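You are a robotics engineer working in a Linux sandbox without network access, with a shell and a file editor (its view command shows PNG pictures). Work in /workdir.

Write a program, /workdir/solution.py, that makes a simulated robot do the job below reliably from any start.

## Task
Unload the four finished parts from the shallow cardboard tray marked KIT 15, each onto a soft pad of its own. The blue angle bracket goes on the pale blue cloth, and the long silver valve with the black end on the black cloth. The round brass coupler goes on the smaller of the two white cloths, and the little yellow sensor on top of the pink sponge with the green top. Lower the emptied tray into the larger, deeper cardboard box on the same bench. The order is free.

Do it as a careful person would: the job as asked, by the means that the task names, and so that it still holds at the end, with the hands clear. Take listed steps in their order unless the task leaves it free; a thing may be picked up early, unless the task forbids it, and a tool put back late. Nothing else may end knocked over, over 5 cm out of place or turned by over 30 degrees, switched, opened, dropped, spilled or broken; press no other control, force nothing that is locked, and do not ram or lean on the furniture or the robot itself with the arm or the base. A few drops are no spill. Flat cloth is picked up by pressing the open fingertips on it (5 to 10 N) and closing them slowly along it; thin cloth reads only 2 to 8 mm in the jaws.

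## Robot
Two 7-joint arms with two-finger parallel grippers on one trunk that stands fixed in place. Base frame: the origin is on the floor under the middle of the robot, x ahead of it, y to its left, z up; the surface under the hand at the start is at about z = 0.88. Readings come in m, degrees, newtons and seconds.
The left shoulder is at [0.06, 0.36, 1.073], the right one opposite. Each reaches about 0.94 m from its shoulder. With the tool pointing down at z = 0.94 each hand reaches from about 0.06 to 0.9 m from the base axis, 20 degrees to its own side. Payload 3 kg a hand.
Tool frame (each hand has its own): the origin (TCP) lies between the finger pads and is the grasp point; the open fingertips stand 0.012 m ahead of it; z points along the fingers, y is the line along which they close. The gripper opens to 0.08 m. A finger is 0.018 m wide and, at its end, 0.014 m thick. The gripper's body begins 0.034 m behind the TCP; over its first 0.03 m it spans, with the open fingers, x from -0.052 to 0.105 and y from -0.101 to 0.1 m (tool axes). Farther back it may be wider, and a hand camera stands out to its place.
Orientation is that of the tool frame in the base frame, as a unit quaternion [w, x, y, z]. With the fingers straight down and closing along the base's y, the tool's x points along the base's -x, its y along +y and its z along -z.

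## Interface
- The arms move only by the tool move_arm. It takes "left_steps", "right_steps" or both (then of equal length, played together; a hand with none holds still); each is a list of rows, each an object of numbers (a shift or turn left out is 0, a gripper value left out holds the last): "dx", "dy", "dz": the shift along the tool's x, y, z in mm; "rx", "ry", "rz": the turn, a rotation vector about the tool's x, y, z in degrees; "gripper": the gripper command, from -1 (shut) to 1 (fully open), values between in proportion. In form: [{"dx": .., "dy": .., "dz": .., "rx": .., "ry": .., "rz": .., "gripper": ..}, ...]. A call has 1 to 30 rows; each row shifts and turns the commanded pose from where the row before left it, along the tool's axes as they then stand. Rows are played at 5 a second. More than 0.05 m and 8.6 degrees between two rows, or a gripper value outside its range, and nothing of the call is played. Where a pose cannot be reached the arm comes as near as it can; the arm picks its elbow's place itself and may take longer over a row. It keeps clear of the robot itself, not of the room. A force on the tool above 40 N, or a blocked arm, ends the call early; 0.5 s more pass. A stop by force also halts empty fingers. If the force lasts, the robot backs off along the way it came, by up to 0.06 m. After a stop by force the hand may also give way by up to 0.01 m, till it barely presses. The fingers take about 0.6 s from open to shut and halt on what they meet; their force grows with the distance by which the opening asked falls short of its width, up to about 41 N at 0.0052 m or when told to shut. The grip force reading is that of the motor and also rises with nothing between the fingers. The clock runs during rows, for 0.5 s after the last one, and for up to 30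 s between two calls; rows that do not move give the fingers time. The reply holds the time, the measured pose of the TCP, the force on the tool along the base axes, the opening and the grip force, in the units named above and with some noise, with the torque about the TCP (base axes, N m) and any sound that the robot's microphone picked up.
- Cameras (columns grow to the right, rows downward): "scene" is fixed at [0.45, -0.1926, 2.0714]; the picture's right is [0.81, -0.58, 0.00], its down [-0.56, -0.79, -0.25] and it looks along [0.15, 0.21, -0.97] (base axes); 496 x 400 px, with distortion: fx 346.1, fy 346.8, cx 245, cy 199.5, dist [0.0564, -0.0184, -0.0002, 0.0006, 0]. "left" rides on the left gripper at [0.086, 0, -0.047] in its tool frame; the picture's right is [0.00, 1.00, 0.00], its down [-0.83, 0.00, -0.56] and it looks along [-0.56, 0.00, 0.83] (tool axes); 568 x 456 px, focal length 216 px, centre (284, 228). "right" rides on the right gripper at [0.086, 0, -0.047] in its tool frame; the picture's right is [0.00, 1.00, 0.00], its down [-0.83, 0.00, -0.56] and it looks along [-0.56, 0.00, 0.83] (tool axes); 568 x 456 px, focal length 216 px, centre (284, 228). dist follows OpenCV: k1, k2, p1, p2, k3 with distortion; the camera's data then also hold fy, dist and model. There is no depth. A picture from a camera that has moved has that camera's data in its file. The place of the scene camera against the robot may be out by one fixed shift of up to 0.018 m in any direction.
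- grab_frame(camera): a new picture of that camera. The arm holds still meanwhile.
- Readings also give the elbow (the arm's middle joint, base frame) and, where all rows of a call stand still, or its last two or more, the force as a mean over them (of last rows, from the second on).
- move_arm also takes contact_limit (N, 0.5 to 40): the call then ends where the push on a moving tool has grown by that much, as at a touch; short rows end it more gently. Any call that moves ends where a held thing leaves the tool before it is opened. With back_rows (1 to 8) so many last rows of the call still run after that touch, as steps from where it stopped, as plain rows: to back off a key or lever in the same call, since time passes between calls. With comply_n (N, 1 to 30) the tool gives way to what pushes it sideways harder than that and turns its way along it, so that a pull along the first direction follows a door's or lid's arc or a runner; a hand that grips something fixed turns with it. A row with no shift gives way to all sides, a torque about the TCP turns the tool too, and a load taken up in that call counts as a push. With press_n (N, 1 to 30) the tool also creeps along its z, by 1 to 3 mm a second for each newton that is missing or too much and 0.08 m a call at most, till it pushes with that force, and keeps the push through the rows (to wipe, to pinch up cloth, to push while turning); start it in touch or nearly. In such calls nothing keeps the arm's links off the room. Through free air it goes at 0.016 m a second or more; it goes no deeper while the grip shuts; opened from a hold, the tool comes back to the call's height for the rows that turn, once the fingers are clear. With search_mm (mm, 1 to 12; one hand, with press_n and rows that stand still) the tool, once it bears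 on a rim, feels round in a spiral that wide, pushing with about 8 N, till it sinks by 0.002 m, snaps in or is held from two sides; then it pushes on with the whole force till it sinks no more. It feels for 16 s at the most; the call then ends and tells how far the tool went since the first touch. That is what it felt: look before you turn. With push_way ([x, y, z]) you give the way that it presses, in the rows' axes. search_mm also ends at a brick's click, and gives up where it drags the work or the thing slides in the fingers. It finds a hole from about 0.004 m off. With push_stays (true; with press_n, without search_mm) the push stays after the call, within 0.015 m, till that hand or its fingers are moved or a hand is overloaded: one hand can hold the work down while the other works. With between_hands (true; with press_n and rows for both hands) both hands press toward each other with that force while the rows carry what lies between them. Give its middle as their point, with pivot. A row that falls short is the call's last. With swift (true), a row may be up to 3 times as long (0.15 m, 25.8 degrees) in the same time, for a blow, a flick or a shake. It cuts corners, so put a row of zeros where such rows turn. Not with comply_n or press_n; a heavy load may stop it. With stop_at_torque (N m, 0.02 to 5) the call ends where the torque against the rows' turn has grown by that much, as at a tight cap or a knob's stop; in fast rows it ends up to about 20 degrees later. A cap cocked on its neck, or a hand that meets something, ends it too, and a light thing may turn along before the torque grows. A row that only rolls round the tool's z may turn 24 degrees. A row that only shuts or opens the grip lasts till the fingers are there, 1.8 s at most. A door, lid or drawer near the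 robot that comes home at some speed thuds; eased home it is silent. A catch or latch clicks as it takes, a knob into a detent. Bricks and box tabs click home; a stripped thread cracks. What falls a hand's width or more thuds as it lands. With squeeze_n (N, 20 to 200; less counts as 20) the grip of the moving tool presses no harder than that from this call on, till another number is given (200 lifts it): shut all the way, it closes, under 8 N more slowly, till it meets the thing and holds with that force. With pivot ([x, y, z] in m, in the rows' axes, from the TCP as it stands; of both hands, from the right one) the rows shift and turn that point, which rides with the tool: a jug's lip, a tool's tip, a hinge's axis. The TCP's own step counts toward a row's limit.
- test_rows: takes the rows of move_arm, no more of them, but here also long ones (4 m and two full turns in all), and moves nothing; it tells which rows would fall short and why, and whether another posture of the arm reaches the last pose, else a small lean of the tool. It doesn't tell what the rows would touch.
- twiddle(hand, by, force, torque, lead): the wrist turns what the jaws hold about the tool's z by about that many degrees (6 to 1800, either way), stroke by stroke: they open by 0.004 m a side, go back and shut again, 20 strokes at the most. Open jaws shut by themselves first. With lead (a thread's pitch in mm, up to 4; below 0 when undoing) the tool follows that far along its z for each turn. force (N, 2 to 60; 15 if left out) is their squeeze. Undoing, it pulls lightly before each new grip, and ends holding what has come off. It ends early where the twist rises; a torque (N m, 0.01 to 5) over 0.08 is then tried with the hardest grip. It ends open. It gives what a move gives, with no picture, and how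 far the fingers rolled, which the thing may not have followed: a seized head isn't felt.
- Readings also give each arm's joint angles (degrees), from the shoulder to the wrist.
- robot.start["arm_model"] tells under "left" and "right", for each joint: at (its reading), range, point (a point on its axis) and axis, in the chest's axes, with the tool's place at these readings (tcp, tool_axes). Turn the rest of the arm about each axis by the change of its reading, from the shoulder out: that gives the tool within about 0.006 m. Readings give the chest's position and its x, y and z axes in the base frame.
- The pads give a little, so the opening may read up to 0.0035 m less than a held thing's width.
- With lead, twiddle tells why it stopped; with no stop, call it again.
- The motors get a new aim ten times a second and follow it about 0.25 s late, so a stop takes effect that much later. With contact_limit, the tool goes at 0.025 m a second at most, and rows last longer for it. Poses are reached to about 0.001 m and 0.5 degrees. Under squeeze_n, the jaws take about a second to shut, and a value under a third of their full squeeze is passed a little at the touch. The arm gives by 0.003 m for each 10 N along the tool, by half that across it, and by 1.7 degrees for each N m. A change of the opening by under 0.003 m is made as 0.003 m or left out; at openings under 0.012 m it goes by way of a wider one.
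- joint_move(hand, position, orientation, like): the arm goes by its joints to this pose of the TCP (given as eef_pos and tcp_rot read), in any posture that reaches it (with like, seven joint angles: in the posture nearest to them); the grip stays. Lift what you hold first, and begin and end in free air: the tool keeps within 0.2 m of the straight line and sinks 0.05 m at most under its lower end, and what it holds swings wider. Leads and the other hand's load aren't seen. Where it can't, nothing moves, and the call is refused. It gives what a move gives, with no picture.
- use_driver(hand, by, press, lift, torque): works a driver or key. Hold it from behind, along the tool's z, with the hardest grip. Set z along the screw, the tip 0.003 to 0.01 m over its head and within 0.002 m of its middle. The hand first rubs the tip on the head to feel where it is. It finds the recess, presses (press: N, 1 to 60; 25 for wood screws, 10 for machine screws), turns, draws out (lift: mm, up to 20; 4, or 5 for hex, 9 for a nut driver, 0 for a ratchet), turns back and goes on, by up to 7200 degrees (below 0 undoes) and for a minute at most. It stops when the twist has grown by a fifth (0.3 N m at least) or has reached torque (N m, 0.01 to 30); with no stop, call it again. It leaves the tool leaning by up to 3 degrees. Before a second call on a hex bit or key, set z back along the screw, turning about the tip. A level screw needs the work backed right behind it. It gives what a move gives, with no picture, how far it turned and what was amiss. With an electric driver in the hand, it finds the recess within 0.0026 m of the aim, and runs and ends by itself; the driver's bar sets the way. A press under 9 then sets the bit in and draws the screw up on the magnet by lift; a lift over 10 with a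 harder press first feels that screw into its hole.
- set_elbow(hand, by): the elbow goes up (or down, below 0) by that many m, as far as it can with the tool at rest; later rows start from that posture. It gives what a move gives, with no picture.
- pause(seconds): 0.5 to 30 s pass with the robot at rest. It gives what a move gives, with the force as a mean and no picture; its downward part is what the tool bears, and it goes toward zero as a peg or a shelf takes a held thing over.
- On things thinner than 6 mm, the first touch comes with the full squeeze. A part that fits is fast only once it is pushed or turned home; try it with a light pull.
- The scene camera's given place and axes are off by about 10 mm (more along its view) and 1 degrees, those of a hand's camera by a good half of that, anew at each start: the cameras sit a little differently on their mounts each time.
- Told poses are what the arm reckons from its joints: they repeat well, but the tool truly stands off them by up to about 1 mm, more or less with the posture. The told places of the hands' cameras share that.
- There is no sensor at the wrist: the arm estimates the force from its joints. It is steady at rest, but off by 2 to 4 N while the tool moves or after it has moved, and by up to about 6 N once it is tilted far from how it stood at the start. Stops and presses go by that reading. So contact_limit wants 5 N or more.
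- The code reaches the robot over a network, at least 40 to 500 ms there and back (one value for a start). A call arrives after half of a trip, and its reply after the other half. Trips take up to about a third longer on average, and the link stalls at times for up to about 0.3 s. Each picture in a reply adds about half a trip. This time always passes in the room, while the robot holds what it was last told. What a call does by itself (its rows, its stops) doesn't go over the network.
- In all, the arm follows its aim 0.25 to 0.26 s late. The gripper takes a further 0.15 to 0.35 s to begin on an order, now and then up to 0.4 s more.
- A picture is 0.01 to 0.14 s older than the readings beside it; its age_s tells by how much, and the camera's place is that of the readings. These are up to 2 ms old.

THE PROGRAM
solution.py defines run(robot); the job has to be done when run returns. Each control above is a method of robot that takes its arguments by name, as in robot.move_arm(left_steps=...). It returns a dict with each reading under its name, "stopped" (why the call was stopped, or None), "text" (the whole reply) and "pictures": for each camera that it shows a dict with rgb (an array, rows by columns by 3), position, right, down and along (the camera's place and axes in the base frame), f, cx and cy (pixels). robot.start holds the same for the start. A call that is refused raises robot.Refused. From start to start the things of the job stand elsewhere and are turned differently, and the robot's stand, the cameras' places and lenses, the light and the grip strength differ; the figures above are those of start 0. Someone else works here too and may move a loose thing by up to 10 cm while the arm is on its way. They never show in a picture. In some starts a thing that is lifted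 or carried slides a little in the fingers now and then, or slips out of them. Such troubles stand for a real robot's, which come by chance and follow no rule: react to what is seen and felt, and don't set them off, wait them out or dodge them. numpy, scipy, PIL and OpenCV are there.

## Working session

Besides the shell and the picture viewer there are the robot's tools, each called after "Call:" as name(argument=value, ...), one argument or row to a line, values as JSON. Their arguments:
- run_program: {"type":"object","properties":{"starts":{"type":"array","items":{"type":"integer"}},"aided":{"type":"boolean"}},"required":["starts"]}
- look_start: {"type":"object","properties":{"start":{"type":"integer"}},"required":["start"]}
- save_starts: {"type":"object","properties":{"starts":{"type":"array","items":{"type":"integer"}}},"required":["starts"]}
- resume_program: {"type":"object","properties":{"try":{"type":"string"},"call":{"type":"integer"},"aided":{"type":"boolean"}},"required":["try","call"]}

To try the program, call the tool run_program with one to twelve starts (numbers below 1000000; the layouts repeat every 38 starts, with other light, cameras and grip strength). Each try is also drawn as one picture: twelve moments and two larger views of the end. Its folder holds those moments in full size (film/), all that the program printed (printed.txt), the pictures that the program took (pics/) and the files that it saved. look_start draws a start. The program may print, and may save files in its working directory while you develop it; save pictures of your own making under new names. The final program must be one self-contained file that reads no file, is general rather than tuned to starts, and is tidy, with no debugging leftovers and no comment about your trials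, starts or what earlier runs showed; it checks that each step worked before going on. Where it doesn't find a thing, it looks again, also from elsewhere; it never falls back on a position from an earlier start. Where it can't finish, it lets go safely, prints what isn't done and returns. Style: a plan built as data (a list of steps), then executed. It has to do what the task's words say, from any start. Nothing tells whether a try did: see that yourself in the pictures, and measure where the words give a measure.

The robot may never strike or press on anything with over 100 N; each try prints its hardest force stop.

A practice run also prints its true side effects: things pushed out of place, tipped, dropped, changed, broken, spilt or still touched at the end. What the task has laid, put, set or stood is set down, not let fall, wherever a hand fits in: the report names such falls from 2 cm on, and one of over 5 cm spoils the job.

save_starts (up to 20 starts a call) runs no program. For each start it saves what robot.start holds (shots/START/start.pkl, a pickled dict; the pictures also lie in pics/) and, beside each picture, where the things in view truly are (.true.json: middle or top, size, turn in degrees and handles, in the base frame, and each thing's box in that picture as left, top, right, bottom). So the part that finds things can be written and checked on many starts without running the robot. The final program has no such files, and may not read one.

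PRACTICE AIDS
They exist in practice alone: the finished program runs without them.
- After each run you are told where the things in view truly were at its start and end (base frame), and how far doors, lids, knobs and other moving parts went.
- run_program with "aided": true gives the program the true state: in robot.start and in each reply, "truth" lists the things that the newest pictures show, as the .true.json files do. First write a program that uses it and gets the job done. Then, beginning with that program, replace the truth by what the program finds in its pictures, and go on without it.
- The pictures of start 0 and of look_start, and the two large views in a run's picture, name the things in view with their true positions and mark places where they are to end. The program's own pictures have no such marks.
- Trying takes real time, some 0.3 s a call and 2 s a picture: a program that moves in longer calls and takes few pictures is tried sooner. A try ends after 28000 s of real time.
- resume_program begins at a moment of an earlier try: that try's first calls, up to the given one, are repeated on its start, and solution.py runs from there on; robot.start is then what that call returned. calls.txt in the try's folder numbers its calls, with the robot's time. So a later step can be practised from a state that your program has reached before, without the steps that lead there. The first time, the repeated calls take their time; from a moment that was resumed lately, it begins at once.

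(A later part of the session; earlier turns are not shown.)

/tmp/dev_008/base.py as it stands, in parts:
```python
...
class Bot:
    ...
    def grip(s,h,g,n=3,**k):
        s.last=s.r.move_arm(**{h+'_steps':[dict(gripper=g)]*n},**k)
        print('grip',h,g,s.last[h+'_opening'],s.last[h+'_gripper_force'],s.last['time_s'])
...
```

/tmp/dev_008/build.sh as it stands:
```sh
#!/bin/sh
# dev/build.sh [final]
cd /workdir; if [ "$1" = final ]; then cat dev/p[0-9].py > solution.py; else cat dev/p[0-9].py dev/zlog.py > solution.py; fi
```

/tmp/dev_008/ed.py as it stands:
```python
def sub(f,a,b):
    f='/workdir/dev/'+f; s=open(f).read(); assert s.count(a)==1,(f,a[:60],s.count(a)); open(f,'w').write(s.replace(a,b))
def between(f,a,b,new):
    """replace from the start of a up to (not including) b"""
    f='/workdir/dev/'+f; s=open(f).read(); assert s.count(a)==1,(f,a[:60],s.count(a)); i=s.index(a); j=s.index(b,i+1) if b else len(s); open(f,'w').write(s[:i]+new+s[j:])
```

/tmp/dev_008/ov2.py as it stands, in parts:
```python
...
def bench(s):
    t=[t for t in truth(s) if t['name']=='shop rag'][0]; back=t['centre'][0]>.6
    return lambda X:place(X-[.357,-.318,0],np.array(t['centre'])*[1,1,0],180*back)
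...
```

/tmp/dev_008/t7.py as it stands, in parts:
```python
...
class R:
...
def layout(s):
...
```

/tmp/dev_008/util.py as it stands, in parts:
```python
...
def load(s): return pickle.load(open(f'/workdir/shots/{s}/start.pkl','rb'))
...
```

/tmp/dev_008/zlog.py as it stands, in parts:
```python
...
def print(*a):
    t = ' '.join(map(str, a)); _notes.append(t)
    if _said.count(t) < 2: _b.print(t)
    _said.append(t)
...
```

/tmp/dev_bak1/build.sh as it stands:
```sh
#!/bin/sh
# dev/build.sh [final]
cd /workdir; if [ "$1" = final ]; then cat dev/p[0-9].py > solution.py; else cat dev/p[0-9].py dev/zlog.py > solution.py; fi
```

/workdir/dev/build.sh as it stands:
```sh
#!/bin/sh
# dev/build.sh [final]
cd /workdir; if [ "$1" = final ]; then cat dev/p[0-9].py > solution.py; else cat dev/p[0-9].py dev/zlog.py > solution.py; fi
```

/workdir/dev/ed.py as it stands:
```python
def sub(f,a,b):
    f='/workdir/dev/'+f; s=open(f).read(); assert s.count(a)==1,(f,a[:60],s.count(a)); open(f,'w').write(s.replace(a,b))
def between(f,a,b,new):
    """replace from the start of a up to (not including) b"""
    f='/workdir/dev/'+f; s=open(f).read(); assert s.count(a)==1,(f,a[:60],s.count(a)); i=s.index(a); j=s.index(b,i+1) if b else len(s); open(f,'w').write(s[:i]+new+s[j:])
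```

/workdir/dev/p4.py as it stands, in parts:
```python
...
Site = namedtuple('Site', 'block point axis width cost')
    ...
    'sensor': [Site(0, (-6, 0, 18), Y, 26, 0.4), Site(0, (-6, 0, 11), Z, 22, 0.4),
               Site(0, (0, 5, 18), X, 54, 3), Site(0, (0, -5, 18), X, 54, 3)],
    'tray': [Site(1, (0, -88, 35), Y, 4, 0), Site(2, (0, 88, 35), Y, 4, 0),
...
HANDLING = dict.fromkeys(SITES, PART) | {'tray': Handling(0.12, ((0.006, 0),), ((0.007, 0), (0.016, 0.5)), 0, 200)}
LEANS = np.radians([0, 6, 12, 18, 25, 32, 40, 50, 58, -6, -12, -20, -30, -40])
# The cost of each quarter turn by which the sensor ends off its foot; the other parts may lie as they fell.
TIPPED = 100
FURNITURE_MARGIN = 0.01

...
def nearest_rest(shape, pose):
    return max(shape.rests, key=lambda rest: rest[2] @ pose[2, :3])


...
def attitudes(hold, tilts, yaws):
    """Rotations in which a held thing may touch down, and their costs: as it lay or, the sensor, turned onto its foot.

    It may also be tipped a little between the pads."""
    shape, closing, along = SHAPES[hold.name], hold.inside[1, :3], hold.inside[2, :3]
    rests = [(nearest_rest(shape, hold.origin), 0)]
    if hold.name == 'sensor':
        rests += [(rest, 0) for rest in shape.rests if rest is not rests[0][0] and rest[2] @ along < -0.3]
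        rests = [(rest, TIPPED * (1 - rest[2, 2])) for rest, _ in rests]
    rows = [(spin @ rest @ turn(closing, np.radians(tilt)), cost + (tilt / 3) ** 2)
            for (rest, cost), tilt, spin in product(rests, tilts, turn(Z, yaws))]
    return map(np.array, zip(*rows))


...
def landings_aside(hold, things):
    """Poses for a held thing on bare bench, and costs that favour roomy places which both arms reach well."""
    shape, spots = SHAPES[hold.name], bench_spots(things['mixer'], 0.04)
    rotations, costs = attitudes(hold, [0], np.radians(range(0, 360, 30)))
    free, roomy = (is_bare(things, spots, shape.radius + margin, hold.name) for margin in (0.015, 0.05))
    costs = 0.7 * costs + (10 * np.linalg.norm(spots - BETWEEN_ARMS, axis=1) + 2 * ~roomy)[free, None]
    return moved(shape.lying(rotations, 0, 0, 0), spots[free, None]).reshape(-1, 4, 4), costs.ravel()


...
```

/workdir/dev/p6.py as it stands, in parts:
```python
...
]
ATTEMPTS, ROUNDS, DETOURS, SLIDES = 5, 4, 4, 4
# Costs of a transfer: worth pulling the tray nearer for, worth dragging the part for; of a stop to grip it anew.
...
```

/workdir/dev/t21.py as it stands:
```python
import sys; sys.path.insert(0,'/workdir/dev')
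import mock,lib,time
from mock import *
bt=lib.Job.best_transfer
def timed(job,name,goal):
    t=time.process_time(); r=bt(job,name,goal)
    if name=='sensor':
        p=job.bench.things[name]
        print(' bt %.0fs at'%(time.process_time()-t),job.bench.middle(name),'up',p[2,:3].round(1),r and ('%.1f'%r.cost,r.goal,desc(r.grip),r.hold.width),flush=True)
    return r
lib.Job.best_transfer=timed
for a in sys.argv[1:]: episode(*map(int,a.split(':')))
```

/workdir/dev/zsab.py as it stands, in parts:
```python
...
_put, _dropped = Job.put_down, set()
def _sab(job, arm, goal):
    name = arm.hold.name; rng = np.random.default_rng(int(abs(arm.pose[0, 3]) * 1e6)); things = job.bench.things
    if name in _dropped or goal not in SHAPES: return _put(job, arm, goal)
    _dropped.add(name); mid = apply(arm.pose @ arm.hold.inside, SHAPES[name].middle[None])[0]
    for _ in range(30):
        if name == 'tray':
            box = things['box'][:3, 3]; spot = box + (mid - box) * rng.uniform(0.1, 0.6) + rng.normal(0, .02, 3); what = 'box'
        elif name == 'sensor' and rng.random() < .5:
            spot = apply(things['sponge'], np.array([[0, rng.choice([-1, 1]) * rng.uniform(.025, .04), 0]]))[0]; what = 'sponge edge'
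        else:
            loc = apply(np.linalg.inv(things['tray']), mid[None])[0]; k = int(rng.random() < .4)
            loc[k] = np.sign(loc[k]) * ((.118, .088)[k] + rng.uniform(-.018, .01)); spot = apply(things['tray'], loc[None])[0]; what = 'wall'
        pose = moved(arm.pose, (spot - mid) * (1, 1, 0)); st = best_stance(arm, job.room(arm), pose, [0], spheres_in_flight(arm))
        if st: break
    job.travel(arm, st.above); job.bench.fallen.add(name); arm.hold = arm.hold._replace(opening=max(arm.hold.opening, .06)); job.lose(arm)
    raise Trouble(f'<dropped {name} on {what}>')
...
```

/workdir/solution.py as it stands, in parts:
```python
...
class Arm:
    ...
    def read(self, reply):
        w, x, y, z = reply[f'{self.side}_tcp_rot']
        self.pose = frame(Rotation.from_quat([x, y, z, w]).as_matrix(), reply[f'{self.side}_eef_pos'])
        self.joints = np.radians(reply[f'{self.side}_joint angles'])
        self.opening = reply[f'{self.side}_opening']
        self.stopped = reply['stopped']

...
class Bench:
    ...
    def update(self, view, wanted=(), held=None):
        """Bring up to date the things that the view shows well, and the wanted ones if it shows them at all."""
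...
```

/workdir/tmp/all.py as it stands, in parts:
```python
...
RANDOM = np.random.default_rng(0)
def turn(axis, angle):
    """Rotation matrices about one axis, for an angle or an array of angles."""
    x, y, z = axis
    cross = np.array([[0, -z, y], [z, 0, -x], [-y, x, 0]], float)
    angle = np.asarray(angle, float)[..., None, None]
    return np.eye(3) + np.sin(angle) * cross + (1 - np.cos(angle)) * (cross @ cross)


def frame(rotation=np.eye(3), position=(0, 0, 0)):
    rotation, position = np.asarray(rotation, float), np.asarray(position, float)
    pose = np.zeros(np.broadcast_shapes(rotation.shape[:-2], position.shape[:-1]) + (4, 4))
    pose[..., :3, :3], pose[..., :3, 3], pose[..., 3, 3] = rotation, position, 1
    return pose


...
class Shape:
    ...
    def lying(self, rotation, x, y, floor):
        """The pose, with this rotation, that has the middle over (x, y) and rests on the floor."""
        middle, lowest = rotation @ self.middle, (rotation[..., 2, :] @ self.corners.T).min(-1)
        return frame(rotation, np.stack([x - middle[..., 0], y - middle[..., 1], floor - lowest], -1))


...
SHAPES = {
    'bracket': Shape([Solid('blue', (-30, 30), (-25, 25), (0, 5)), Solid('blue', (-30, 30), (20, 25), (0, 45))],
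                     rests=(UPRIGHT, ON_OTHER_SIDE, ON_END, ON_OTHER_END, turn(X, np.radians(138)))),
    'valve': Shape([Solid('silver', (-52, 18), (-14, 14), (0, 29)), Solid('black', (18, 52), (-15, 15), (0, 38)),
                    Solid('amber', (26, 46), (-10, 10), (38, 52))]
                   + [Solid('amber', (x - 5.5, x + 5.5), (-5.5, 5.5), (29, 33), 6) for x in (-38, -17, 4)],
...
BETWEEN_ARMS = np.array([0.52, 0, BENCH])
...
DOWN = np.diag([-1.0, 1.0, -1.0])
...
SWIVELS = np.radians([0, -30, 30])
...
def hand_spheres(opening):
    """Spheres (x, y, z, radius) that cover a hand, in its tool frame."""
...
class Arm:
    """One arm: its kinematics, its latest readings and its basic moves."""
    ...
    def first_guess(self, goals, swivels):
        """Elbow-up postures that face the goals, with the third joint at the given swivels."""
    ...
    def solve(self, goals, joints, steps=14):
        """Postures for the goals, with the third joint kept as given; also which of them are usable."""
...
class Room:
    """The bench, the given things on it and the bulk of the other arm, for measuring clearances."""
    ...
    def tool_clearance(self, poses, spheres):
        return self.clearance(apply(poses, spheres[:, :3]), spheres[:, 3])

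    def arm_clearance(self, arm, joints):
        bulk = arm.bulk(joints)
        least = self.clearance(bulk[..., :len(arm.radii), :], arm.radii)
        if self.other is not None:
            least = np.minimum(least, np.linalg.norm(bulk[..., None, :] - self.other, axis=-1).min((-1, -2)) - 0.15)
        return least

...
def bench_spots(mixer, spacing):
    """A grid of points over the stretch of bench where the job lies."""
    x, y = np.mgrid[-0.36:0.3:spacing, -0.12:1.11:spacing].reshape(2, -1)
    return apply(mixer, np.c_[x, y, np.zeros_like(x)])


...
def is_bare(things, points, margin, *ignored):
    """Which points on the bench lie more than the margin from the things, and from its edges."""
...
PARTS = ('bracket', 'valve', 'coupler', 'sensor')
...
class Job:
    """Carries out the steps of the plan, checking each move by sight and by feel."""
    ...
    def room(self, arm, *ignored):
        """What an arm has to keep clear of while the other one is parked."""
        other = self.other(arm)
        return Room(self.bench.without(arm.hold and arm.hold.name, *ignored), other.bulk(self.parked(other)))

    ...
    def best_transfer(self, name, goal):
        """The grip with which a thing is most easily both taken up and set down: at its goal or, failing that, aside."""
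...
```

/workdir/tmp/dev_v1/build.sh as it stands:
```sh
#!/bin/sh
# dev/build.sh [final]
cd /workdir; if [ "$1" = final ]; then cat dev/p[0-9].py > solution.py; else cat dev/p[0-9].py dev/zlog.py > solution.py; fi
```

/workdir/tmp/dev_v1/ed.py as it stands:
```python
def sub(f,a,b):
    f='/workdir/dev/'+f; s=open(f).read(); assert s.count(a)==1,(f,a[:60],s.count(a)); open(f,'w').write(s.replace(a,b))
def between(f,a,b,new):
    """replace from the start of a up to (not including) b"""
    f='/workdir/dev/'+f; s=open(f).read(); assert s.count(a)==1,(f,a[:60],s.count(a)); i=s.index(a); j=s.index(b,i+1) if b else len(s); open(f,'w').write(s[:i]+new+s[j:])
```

```bash
cd /workdir; export OMP_NUM_THREADS=1; (timeout 400 python dev/t21.py 3:103 > /tmp/m1.txt 2>&1 &) ; timeout 400 python dev/t21.py 14:102 > /tmp/m2.txt 2>&1; sleep 10; uniq /tmp/m1.txt | cut -c1-150 | head -40; echo; cut -c1-150 /tmp/m2.txt | awk 'NR%3==0' | head -30
```

```text
 bt 1s at [0.346 0.435 0.907] up [1. 0. 0.] ('92.2', 'bench', 'l c1.3 lean 12 yaw-159 q3=  0', 0.026)
 bt 2s at [0.416 0.435 0.907] up [1. 0. 0.] ('91.9', 'bench', 'l c0.9 lean  6 yaw-159 q3=  0', 0.026)
 bt 2s at [0.361 0.422 0.907] up [1. 0. 0.] ('92.1', 'bench', 'l c1.2 lean 12 yaw-159 q3=  0', 0.026)
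 bt 1s at [0.356 0.453 0.907] up [1. 0. 0.] ('92.1', 'bench', 'l c1.2 lean 12 yaw-159 q3=  0', 0.026)
 bt 2s at [0.353 0.396 0.907] up [1. 0. 0.] ('92.2', 'bench', 'l c1.3 lean 12 yaw-159 q3=  0', 0.026)
 bt 1s at [0.336 0.453 0.907] up [1. 0. 0.] ('92.2', 'bench', 'l c1.3 lean 12 yaw-159 q3=  0', 0.026)
 bt 1s at [0.331 0.422 0.907] up [1. 0. 0.] ('92.3', 'bench', 'l c1.4 lean 20 yaw-159 q3=  0', 0.026)
 bt 3s at [ 0.597 -0.021  0.907] up [1. 0. 0.] ('91.6', 'bench', 'l c0.7 lean  0 yaw 150 q3=  0', 0.026)
 bt 5s at [ 0.637 -0.021  0.907] up [1. 0. 0.] ('91.5', 'bench', 'l c0.7 lean  0 yaw 150 q3=  0', 0.026)
 bt 4s at [ 0.632 -0.082  0.907] up [1. 0. 0.] ('91.5', 'bench', 'l c0.7 lean  0 yaw 150 q3=  0', 0.026)
 bt 5s at [ 0.607 -0.004  0.907] up [1. 0. 0.] ('91.6', 'bench', 'l c0.7 lean  0 yaw 150 q3=  0', 0.026)
 bt 2s at [ 0.587 -0.004  0.907] up [1. 0. 0.] ('91.6', 'bench', 'l c0.7 lean  0 yaw 150 q3=  0', 0.026)
 bt 2s at [ 0.601 -0.041  0.907] up [1. 0. 0.] ('91.6', 'bench', 'l c0.7 lean  0 yaw 150 q3=  0', 0.026)
 bt 2s at [ 0.577 -0.021  0.907] up [1. 0. 0.] ('91.6', 'bench', 'l c0.8 lean  0 yaw-120 q3=  0', 0.022)
 bt 2s at [ 0.595 -0.023  0.907] up [1. 0. 0.] ('91.5', 'bench', 'l c0.7 lean  0 yaw 143 q3=  0', 0.026)
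 bt 5s at [ 0.635 -0.023  0.907] up [1. 0. 0.] ('91.5', 'bench', 'l c0.7 lean  0 yaw 143 q3=  0', 0.026)
 bt 5s at [ 0.648 -0.068  0.907] up [1. 0. 0.] ('91.5', 'bench', 'l c0.7 lean  0 yaw 143 q3=  0', 0.026)
 bt 5s at [ 0.605 -0.006  0.907] up [1. 0. 0.] ('91.5', 'bench', 'l c0.7 lean  0 yaw 143 q3=  0', 0.026)
 bt 2s at [ 0.585 -0.006  0.907] up [1. 0. 0.] ('91.6', 'bench', 'l c0.8 lean  0 yaw-127 q3=  0', 0.022)
 bt 2s at [ 0.598 -0.043  0.907] up [1. 0. 0.] ('91.6', 'bench', 'l c0.8 lean  6 yaw 143 q3=  0', 0.026)
 bt 1s at [ 0.575 -0.023  0.907] up [1. 0. 0.] ('91.6', 'bench', 'l c0.8 lean  0 yaw-127 q3=  0', 0.022)
 bt 2s at [ 0.599 -0.021  0.907] up [1. 0. 0.] ('91.5', 'bench', 'l c0.7 lean  0 yaw 144 q3=  0', 0.026)
 bt 5s at [ 0.639 -0.021  0.907] up [1. 0. 0.] ('91.5', 'bench', 'l c0.7 lean  0 yaw 144 q3=  0', 0.026)
 bt 4s at [ 0.634 -0.081  0.907] up [1. 0. 0.] ('91.5', 'bench', 'l c0.7 lean  0 yaw 144 q3=  0', 0.026)
 bt 5s at [ 0.609 -0.003  0.907] up [1. 0. 0.] ('91.5', 'bench', 'l c0.7 lean  0 yaw 144 q3=  0', 0.026)
 bt 3s at [ 0.589 -0.003  0.907] up [1. 0. 0.] ('91.5', 'bench', 'l c0.7 lean  0 yaw 144 q3=  0', 0.026)
 bt 2s at [ 0.603 -0.04   0.907] up [1. 0. 0.] ('91.5', 'bench', 'l c0.7 lean  0 yaw 144 q3=  0', 0.026)
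 bt 2s at [ 0.579 -0.021  0.907] up [1. 0. 0.] ('91.6', 'bench', 'l c0.8 lean  0 yaw-126 q3=  0', 0.022)
 bt 2s at [ 0.598 -0.021  0.907] up [1. 0. 0.] ('100.9', 'sponge', 'l c0.7 lean  0 yaw 154 q3=  0', 0.026)
 bt 3s at [ 0.638 -0.021  0.907] up [1. 0. 0.] ('100.9', 'sponge', 'l c0.7 lean  0 yaw 154 q3=  0', 0.026)
 bt 2s at [ 0.633 -0.082  0.907] up [1. 0. 0.] ('100.9', 'sponge', 'l c0.7 lean  0 yaw 154 q3=  0', 0.026)
 bt 3s at [ 0.608 -0.004  0.907] up [1. 0. 0.] ('100.9', 'sponge', 'l c0.7 lean  0 yaw 154 q3=  0', 0.026)
 bt 2s at [ 0.588 -0.004  0.907] up [1. 0. 0.] ('100.9', 'sponge', 'l c0.7 lean  0 yaw 154 q3=  0', 0.026)
 bt 2s at [ 0.602 -0.041  0.907] up [1. 0. 0.] ('100.9', 'sponge', 'l c0.7 lean  0 yaw 154 q3=  0', 0.026)
 bt 2s at [ 0.578 -0.021  0.907] up [1. 0. 0.] ('101.0', 'sponge', 'l c0.8 lean  6 yaw-116 q3=  0', 0.022)
 bt 1s at [0.308 0.67  0.939] up [1. 0. 0.] ('101.1', 'sponge', 'l c0.9 lean  0 yaw-104 q3=  0', 0.026)
 bt 1s at [0.311 0.672 0.939] up [1. 0. 0.] ('100.7', 'sponge', 'l c0.7 lean  0 yaw  -4 q3=  0', 0.026)
 bt 0s at [0.313 0.67  0.939] up [1. 0. 0.] ('100.7', 'sponge', 'l c0.7 lean  0 yaw  -1 q3=  0', 0.026)
 bt 1s at [0.31  0.672 0.939] up [1. 0. 0.] ('100.7', 'sponge', 'l c0.7 lean  0 yaw  -7 q3=  0', 0.026)
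 bt 1s at [0.311 0.67  0.939] up [1. 0. 0.] ('100.7', 'sponge', 'l c0.7 lean  0 yaw  -1 q3=  0', 0.026)

 bt 5s at [0.544 0.166 0.895] up [ 0.  0. -1.] ('163.6', 'bench', 'l c0.6 lean  0 yaw -42 q3=  0', 0.026)
 bt 2s at [0.494 0.214 0.895] up [ 0.  0. -1.] ('166.4', 'bench', 'r c3.0 lean 12 yaw 138 q3=  0', 0.026)
 bt 5s at [0.547 0.147 0.895] up [ 0.  0. -1.] ('163.4', 'bench', 'l c0.5 lean  0 yaw -45 q3=  0', 0.026)
 bt 6s at [0.559 0.18  0.895] up [ 0.  0. -1.] ('163.4', 'bench', 'l c0.5 lean  0 yaw -45 q3=  0', 0.026)
 bt 1s at [ 0.463 -0.04   0.891] up [ 0.  0. -1.] ('163.2', 'bench', 'l c0.5 lean  0 yaw -61 q3=  0', 0.026)
 bt 1s at [ 0.453 -0.058  0.891] up [ 0.  0. -1.] ('164.4', 'bench', 'l c1.6 lean  0 yaw -61 q3=  0', 0.026)
 bt 1s at [ 0.462 -0.04   0.891] up [ 0.  0. -1.] ('163.2', 'bench', 'l c0.5 lean  0 yaw -62 q3=  0', 0.026)
 bt 2s at [ 0.459 -0.02   0.891] up [ 0.  0. -1.] ('163.2', 'bench', 'l c0.5 lean  0 yaw -62 q3=  0', 0.026)
 bt 2s at [ 0.449 -0.027  0.891] up [ 0.  0. -1.] ('165.3', 'bench', 'l c1.7 lean 12 yaw -63 q3=  0', 0.026)
 bt 1s at [ 0.461 -0.02   0.891] up [ 0.  0. -1.] ('163.2', 'bench', 'l c0.5 lean  0 yaw -63 q3=  0', 0.026)
 bt 3s at [0.449 0.033 0.891] up [ 0.  0. -1.] ('202.3', 'sponge', 'l c1.3 lean 18 yaw -63 q3=  0', 0.026)
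 bt 1s at [ 0.477 -0.023  0.891] up [ 0.  0. -1.] ('201.3', 'sponge', 'l c0.8 lean  6 yaw -63 q3=  0', 0.026)
 bt 1s at [0.443 0.508 0.923] up [ 0.  0. -1.] ('201.2', 'sponge', 'l c0.5 lean  0 yaw  27 q3=  0', 0.026)
 bt 1s at [0.441 0.507 0.923] up [ 0.  0. -1.] ('201.4', 'sponge', 'l c0.8 lean  6 yaw  49 q3=  0', 0.026)
 bt 1s at [0.438 0.506 0.923] up [ 0.  0. -1.] ('201.0', 'sponge', 'l c0.6 lean  6 yaw  51 q3=  0', 0.026)
 bt 1s at [0.44  0.498 0.923] up [ 0.  0. -1.] ('201.0', 'sponge', 'l c0.6 lean  6 yaw  54 q3=  0', 0.026)
 bt 1s at [0.436 0.503 0.923] up [ 0.  0. -1.] ('201.4', 'sponge', 'l c0.6 lean  0 yaw  49 q3=  0', 0.026)
```

```bash
cd /workdir; export OMP_NUM_THREADS=1; cat > dev/t22.py <<'EOF'
import sys; sys.path.insert(0,'/workdir/dev')
from t7 import *
for a in sys.argv[1:]:
    s,k=map(int,a.split(':')); r=R(); r.start=U.load(s); job=Job(r); T=job.bench.things=layout(s); sh=SHAPES['sensor']
    for n in PARTS[:3]: T.pop(n)
    spots=bench_spots(T['mixer'],.04); spots=spots[is_bare(T,spots,sh.radius+.05,'sensor')]; sp=spots[np.linalg.norm(spots-BETWEEN_ARMS,axis=1).argmin()]
    print(s,'rest',k,'spot',sp,'sponge',T['sponge'][:2,3],'tray',T['tray'][:2,3],'box',T['box'][:2,3]); out=[]
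    for yaw in range(0,360,45):
        T['sensor']=sh.lying(turn(Z,np.radians(yaw))@sh.rests[k],*sp); t=job.best_transfer('sensor','sponge')
        out.append('%.0f%s%s'%(t.cost,t.goal[0],t.grip.arm.side[0]) if t else '-')
    print('   ',*out,flush=True)
EOF
(timeout 500 python dev/t22.py 3:1 3:3 3:4 14:1 14:3 14:4 > /tmp/m1.txt 2>&1 &) ; timeout 500 python dev/t22.py 0:1 0:3 0:4 2:1 2:3 2:4 > /tmp/m2.txt 2>&1; sleep 30; cat /tmp/m1.txt /tmp/m2.txt; python - <<'EOF'
import sys; sys.path.insert(0,'/workdir/dev')
from t7 import *
r=R(); r.start=U.load(0); a=Arm(r,'left'); print(np.degrees(a.low),np.degrees(a.high))
EOF
```

```text
3 rest 1 spot [ 0.6  -0.02  0.88] sponge [0.311 0.671] tray [0.5   0.207] box [ 0.429 -0.246]
    92bl 92bl 92bl 92bl 92bl 92bl 92bl 92bl
3 rest 3 spot [ 0.6  -0.02  0.88] sponge [0.311 0.671] tray [0.5   0.207] box [ 0.429 -0.246]
    162bl 162bl 162bl 162bl 162bl 162bl 162bl 162bl
3 rest 4 spot [ 0.6  -0.02  0.88] sponge [0.311 0.671] tray [0.5   0.207] box [ 0.429 -0.246]
    92bl 92bl 92bl 92bl 92bl 92br 92br 17sl
14 rest 1 spot [0.54 0.36 0.88] sponge [0.441 0.506] tray [0.545 0.15 ] box [ 0.571 -0.222]
    96bl 93bl 93bl 93bl 96bl 93bl 94bl 93bl
14 rest 3 spot [0.54 0.36 0.88] sponge [0.441 0.506] tray [0.545 0.15 ] box [ 0.571 -0.222]
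    166bl 163bl 163bl 163bl 166bl 163bl 164bl 163bl
14 rest 4 spot [0.54 0.36 0.88] sponge [0.441 0.506] tray [0.545 0.15 ] box [ 0.571 -0.222]
    94bl 94bl 94bl 94bl 94bl 94bl 94bl 94bl
0 rest 1 spot [ 0.6  -0.18  0.88] sponge [ 0.854 -0.009] tray [0.7   0.022] box [0.769 0.451]
    9sr 8sr 10sr 10sr 93br 10sr 7sl 8sr
0 rest 3 spot [ 0.6  -0.18  0.88] sponge [ 0.854 -0.009] tray [0.7   0.022] box [0.769 0.451]
    105sr 106sr 107sl 105sr 104sl 104sr 104sr 104sr
0 rest 4 spot [ 0.6  -0.18  0.88] sponge [ 0.854 -0.009] tray [0.7   0.022] box [0.769 0.451]
    3sl 3sl 5sr 4sr 3sr 6sr 12sr 3sl
2 rest 1 spot [ 0.65 -0.27  0.88] sponge [ 0.9   -0.253] tray [ 0.75  -0.058] box [0.805 0.343]
    94br 6sr 6sr 8sr 94br 6sr 6sr 6sr
2 rest 3 spot [ 0.65 -0.27  0.88] sponge [ 0.9   -0.253] tray [ 0.75  -0.058] box [0.805 0.343]
    104sr 105sr 105sr 103sr 103sr 103sr 104sr 103sr
2 rest 4 spot [ 0.65 -0.27  0.88] sponge [ 0.9   -0.253] tray [ 0.75  -0.058] box [0.805 0.343]
    5sr 5sr 94br 5sr 4sr 6sr 6sr 4sr
[-164.  -99. -164.    6. -164.  -33. -209.] [164.  99. 164. 174. 164. 179. 119.]
```

```bash
cd /workdir; export OMP_NUM_THREADS=1; cat > dev/t23.py <<'EOF'
import sys; sys.path.insert(0,'/workdir/dev')
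from t7 import *
for s in (3,14):
    r=R(); r.start=U.load(s); job=Job(r); T=job.bench.things=layout(s); arm=job.arms[0]; room=job.room(arm,*PARTS)
    for lean in (-50,-40,40,50,60,70):
        out=[]
        for yaw in range(0,360,30):
            p=frame(turn(Z,np.radians(yaw))@DOWN@turn(Y,np.radians(lean)),T['sponge'][:3,3]+.05*Z)[None]
            tc=room.tool_clearance(p,hand_spheres(.04))[0]
            P=np.repeat(p,3,0); q,ok=arm.solve(P,arm.first_guess(P,SWIVELS)); ac=room.arm_clearance(arm,q)
            P=np.repeat(p,200,0); g=RANDOM.uniform(arm.low*.6,arm.high*.6,(200,7)); g[:,3]=2; q2,ok2=arm.solve(P,g,40); ok2&=room.arm_clearance(arm,q2)>.003
            out.append('T' if tc<.001 else ('ok' if (ok&(ac>.003)).any() else 'A' if ok.any() else 'ik')+('+%d'%ok2.sum()))
        print(s,lean,*['%7s'%o for o in out])
EOF
python dev/t23.py
```

```text
3 -50       T       T       T       T       T       T       T       T       T       T       T       T
3 -40       T       T       T       T       T       T       T       T       T       T       T       T
3 40       T       T       T       T       T       T       T       T       T       T       T       T
3 50       T       T       T       T       T       T       T       T       T       T       T       T
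3 60       T       T       T       T       T       T       T       T       T       T       T       T
3 70       T       T       T       T       T       T       T       T       T       T       T       T
14 -50       T       T       T       T       T       T       T       T       T       T       T       T
14 -40       T       T       T       T       T       T       T       T       T       T       T       T
14 40       T       T       T       T       T       T       T       T       T       T       T       T
14 50       T       T       T       T       T       T       T       T       T       T       T       T
14 60       T       T       T       T       T       T       T       T       T       T       T       T
14 70       T       T       T       T       T       T       T       T       T       T       T       T
```

```bash
cd /workdir; export OMP_NUM_THREADS=1; python - <<'EOF'
import sys; sys.path.insert(0,'/workdir/dev')
from t7 import *
for s in (3,0):
    r=R(); r.start=U.load(s); job=Job(r); T=job.bench.things=layout(s); arm=job.arms[0]; room=job.room(arm,*PARTS)
    print(T['sponge'])
    for lean in (0,20,40,60):
        p=frame(DOWN@turn(Y,np.radians(lean)),T['sponge'][:3,3]+.05*Z)[None]; h=hand_spheres(.04)
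        c=[room.tool_clearance(p,h[k:k+1])[0] for k in range(len(h))]; print(lean,min(c),h[np.argmin(c)])
EOF
```

```text
[[-0.056  0.998  0.     0.311]
 [-0.998 -0.056 -0.     0.671]
 [-0.     0.     1.     0.88 ]
 [ 0.     0.     0.     1.   ]]
0 0.004000000000000087 [ 0.087  0.    -0.058  0.024]
20 0.0039272200247496775 [-0.008 -0.022  0.011  0.001]
40 -0.013754922576677785 [-0.012 -0.06  -0.13   0.03 ]
60 -0.03958330249197697 [-0.012 -0.06  -0.13   0.03 ]
[[ 0.134  0.991  0.     0.854]
 [-0.991  0.134 -0.    -0.009]
 [-0.     0.     1.     0.88 ]
 [ 0.     0.     0.     1.   ]]
0 0.006000000000000034 [-0.008 -0.022  0.011  0.001]
20 0.0039272200247496844 [-0.008 -0.022  0.011  0.001]
40 0.0034312102481989524 [-0.008 -0.022  0.011  0.001]
60 -0.009282032302755096 [-0.036 -0.008 -0.08   0.018]
```

```bash
cd /workdir; export OMP_NUM_THREADS=1; python - <<'EOF'
import sys; sys.path.insert(0,'/workdir/dev')
from t7 import *
for s in (3,14):
    r=R(); r.start=U.load(s); job=Job(r); T=job.bench.things=layout(s); arm=job.arms[0]; room=job.room(arm,*PARTS)
    print({k:v[:2,3].round(2) for k,v in T.items() if k not in PARTS})
    for yaw in range(0,360,45):
        p=frame(turn(Z,np.radians(yaw))@DOWN@turn(Y,np.radians(50)),T['sponge'][:3,3]+.05*Z)[None]; h=hand_spheres(.04)
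        print(yaw,{k:Room({k:v}).tool_clearance(p,h)[0].round(3) for k,v in T.items() if k in('mixer','tray','box','sponge')})
EOF
```

```text
{'small white cloth': array([0.84, 0.52]), 'sponge': array([0.31, 0.67]), 'tray': array([0.5 , 0.21]), 'box': array([ 0.43, -0.25]), 'mixer': array([0.56, 0.7 ]), 'blue cloth': array([0.8 , 0.26]), 'black cloth': array([ 0.8 , -0.01]), 'large white cloth': array([ 0.8 , -0.28])}
0 {'sponge': np.float64(0.004), 'tray': np.float64(0.036), 'box': np.float64(0.036), 'mixer': np.float64(-0.028)}
45 {'sponge': np.float64(0.004), 'tray': np.float64(0.036), 'box': np.float64(0.036), 'mixer': np.float64(-0.039)}
90 {'sponge': np.float64(0.004), 'tray': np.float64(0.036), 'box': np.float64(0.036), 'mixer': np.float64(-0.043)}
135 {'sponge': np.float64(0.004), 'tray': np.float64(0.036), 'box': np.float64(0.036), 'mixer': np.float64(-0.021)}
180 {'sponge': np.float64(0.004), 'tray': np.float64(0.036), 'box': np.float64(0.036), 'mixer': np.float64(-0.041)}
225 {'sponge': np.float64(0.004), 'tray': np.float64(0.036), 'box': np.float64(0.036), 'mixer': np.float64(-0.021)}
270 {'sponge': np.float64(0.004), 'tray': np.float64(0.036), 'box': np.float64(0.036), 'mixer': np.float64(-0.019)}
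315 {'sponge': np.float64(0.004), 'tray': np.float64(0.036), 'box': np.float64(0.036), 'mixer': np.float64(-0.039)}
{'small white cloth': array([0.94, 0.42]), 'sponge': array([0.44, 0.51]), 'tray': array([0.55, 0.15]), 'box': array([ 0.57, -0.22]), 'mixer': array([0.66, 0.6 ]), 'blue cloth': array([0.9 , 0.16]), 'black cloth': array([ 0.9 , -0.11]), 'large white cloth': array([ 0.9 , -0.38])}
0 {'sponge': np.float64(0.004), 'tray': np.float64(0.036), 'box': np.float64(0.036), 'mixer': np.float64(-0.058)}
45 {'sponge': np.float64(0.004), 'tray': np.float64(0.036), 'box': np.float64(0.036), 'mixer': np.float64(-0.069)}
90 {'sponge': np.float64(0.004), 'tray': np.float64(0.036), 'box': np.float64(0.036), 'mixer': np.float64(-0.027)}
135 {'sponge': np.float64(0.004), 'tray': np.float64(0.036), 'box': np.float64(0.036), 'mixer': np.float64(-0.014)}
180 {'sponge': np.float64(0.004), 'tray': np.float64(0.036), 'box': np.float64(0.036), 'mixer': np.float64(-0.011)}
225 {'sponge': np.float64(0.004), 'tray': np.float64(0.036), 'box': np.float64(0.036), 'mixer': np.float64(-0.014)}
270 {'sponge': np.float64(0.004), 'tray': np.float64(0.036), 'box': np.float64(0.036), 'mixer': np.float64(-0.023)}
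315 {'sponge': np.float64(0.004), 'tray': np.float64(0.036), 'box': np.float64(0.036), 'mixer': np.float64(-0.056)}
```

```bash
cd /workdir; export OMP_NUM_THREADS=1; python - <<'EOF'
import sys; sys.path.insert(0,'/workdir/dev')
from ed import *
sub('p4.py',"               Site(0, (0, 5, 18), X, 54, 3), Site(0, (0, -5, 18), X, 54, 3)],","               Site(0, (7, 0, 18), Y, 26, 2), Site(0, (7, 0, 11), Z, 22, 2)],")
sub('p4.py',"[0, 6, 12, 18, 25, 32, 40, 50, 58, -6, -12, -20, -30, -40]","[0, 6, 12, 18, 25, 32, 40, 48, 55, -6, -12, -20, -28, -35]")
EOF
(timeout 500 python dev/t22.py 3:1 3:3 3:4 14:1 14:3 14:4 > /tmp/m1.txt 2>&1 &) ; timeout 500 python dev/t22.py 0:1 0:3 0:4 2:1 2:3 2:4 > /tmp/m2.txt 2>&1; sleep 30; cat /tmp/m1.txt /tmp/m2.txt
```

```text
3 rest 1 spot [ 0.6  -0.02  0.88] sponge [0.311 0.671] tray [0.5   0.207] box [ 0.429 -0.246]
    92bl 92bl 92bl 92bl 92bl 92bl 92bl 92bl
3 rest 3 spot [ 0.6  -0.02  0.88] sponge [0.311 0.671] tray [0.5   0.207] box [ 0.429 -0.246]
    95bl 95bl 162bl 162bl 95bl 162bl 162bl 95bl
3 rest 4 spot [ 0.6  -0.02  0.88] sponge [0.311 0.671] tray [0.5   0.207] box [ 0.429 -0.246]
    25bl 92bl 92bl 25br 24bl 24bl 92br 92bl
14 rest 1 spot [0.54 0.36 0.88] sponge [0.441 0.506] tray [0.545 0.15 ] box [ 0.571 -0.222]
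    - 93bl 93bl 93bl - 93bl 94bl 93bl
14 rest 3 spot [0.54 0.36 0.88] sponge [0.441 0.506] tray [0.545 0.15 ] box [ 0.571 -0.222]
    - 163bl 163bl 163bl - 163bl 164bl 163bl
14 rest 4 spot [0.54 0.36 0.88] sponge [0.441 0.506] tray [0.545 0.15 ] box [ 0.571 -0.222]
    30bl 94bl 94bl 94bl 94bl 94bl 94bl 94bl
0 rest 1 spot [ 0.6  -0.18  0.88] sponge [ 0.854 -0.009] tray [0.7   0.022] box [0.769 0.451]
    93br 93br 93br 93br 93br 93br 93br 93br
0 rest 3 spot [ 0.6  -0.18  0.88] sponge [ 0.854 -0.009] tray [0.7   0.022] box [0.769 0.451]
    97br 106sr 112sr 98bl 96bl 96br 96br 96br
0 rest 4 spot [ 0.6  -0.18  0.88] sponge [ 0.854 -0.009] tray [0.7   0.022] box [0.769 0.451]
    3sl 3sl 5sr 3sr 3sr 6sr 12sr 3sl
2 rest 1 spot [ 0.65 -0.27  0.88] sponge [ 0.9   -0.253] tray [ 0.75  -0.058] box [0.805 0.343]
    94br 94br 94br 94br 94br 94br 94br 94br
2 rest 3 spot [ 0.65 -0.27  0.88] sponge [ 0.9   -0.253] tray [ 0.75  -0.058] box [0.805 0.343]
    99br 104sr 105sr 98br 97bl 97br 104sr 98br
2 rest 4 spot [ 0.65 -0.27  0.88] sponge [ 0.9   -0.253] tray [ 0.75  -0.058] box [0.805 0.343]
    4sr 5sr 94br 5sr 3sr 5sr 6sr 3sr
```

```bash
cd /workdir; export OMP_NUM_THREADS=1; python - <<'EOF'
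import sys; sys.path.insert(0,'/workdir/dev')
from ed import *
sub('p4.py',"Site(0, (7, 0, 11), Z, 22, 2)],","Site(0, (7, 0, 11), Z, 22, 2),\n               Site(0, (0, 5, 18), X, 54, 3), Site(0, (0, -5, 18), X, 54, 3)],")
sub('p4.py','''# The cost of each quarter turn by which the sensor ends off its foot; the other parts may lie as they fell.
TIPPED = 100
''','''# The cost of leaving the sensor in each of its rests, by how hard it is to set upright from there.
# The other parts may lie as they fell.
TIPPED = (0, 150, 150, 200, 100)
''')
between('p4.py',"    rests = [(nearest_rest(shape, hold.origin), 0)]\n","    rows = [(spin",'''    present = nearest_rest(shape, hold.origin)
    rests = [(present, 0)]
    if hold.name == 'sensor':
        rests = [(rest, cost) for rest, cost in zip(shape.rests, TIPPED) if rest is present or rest[2] @ along < -0.3]
''')
sub('p4.py','''    """Poses for a held thing on bare bench, and costs that favour roomy places which both arms reach well."""''',
'''    """Poses for a held thing on bare bench, and costs that favour roomy places which both arms reach well.

    A random cost for each heading keeps one stop from being just like the last."""''')
sub('p4.py',"    costs = 0.7 * costs + (10 * np.linalg.norm(spots - BETWEEN_ARMS, axis=1) + 2 * ~roomy)[free, None]\n",
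"    costs = 0.7 * costs + RANDOM.uniform(0, 3, len(costs))\n    costs = costs + (10 * np.linalg.norm(spots - BETWEEN_ARMS, axis=1) + 2 * ~roomy)[free, None]\n")
sub('p6.py',"DETOURS, SLIDES = 5, 4, 4, 4","DETOURS, SLIDES = 5, 4, 6, 4")
EOF
(timeout 570 python dev/mock.py 3:103 3:100 14:100 5:102 7:102 > /tmp/m1.txt 2>&1 &) ; timeout 570 python dev/mock.py 14:102 2:100 10:102 12:102 17:101 > /tmp/m2.txt 2>&1; sleep 5; cat /tmp/m1.txt /tmp/m2.txt | cut -c1-250
```

```text
3:103 | ok | n88 cpu308 z1.12 | (np.float64(0.003), 'swing') | detours2 | the bracket lies differently now | <drag sensor> | the right arm has no clear way
3:100 | ok | n86 cpu233 z1.12 | (np.float64(0.003), 'swing') | detours2 | <drag sensor>
14:102 | ok | n105 cpu233 z1.11 |  | detours1 | <pull> | <drag sensor>
2:100 | ok | n68 cpu50 z1.11 |  | <drag sensor>
10:102 | ok | n81 cpu44 z1.11 | (np.float64(0.001), 'line') | detours1 | the valve lies differently now | <line marginal> | <drag sensor>
```

```bash
cd /workdir; python - <<'EOF'
s=open('dev/zsab.py').read()
s=s.replace("    if name in _dropped or goal not in SHAPES: return","    if not _dropped: _dropped.update(rng.permutation(['bracket', 'valve', 'coupler', 'tray'])[:2].tolist())\n    if name in _dropped or goal not in SHAPES: return")
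open('dev/zsab.py','w').write(s)
EOF
sh dev/build.sh; cat dev/zsab.py >> solution.py; python -c "import solution"
```

```text
(no output)
```

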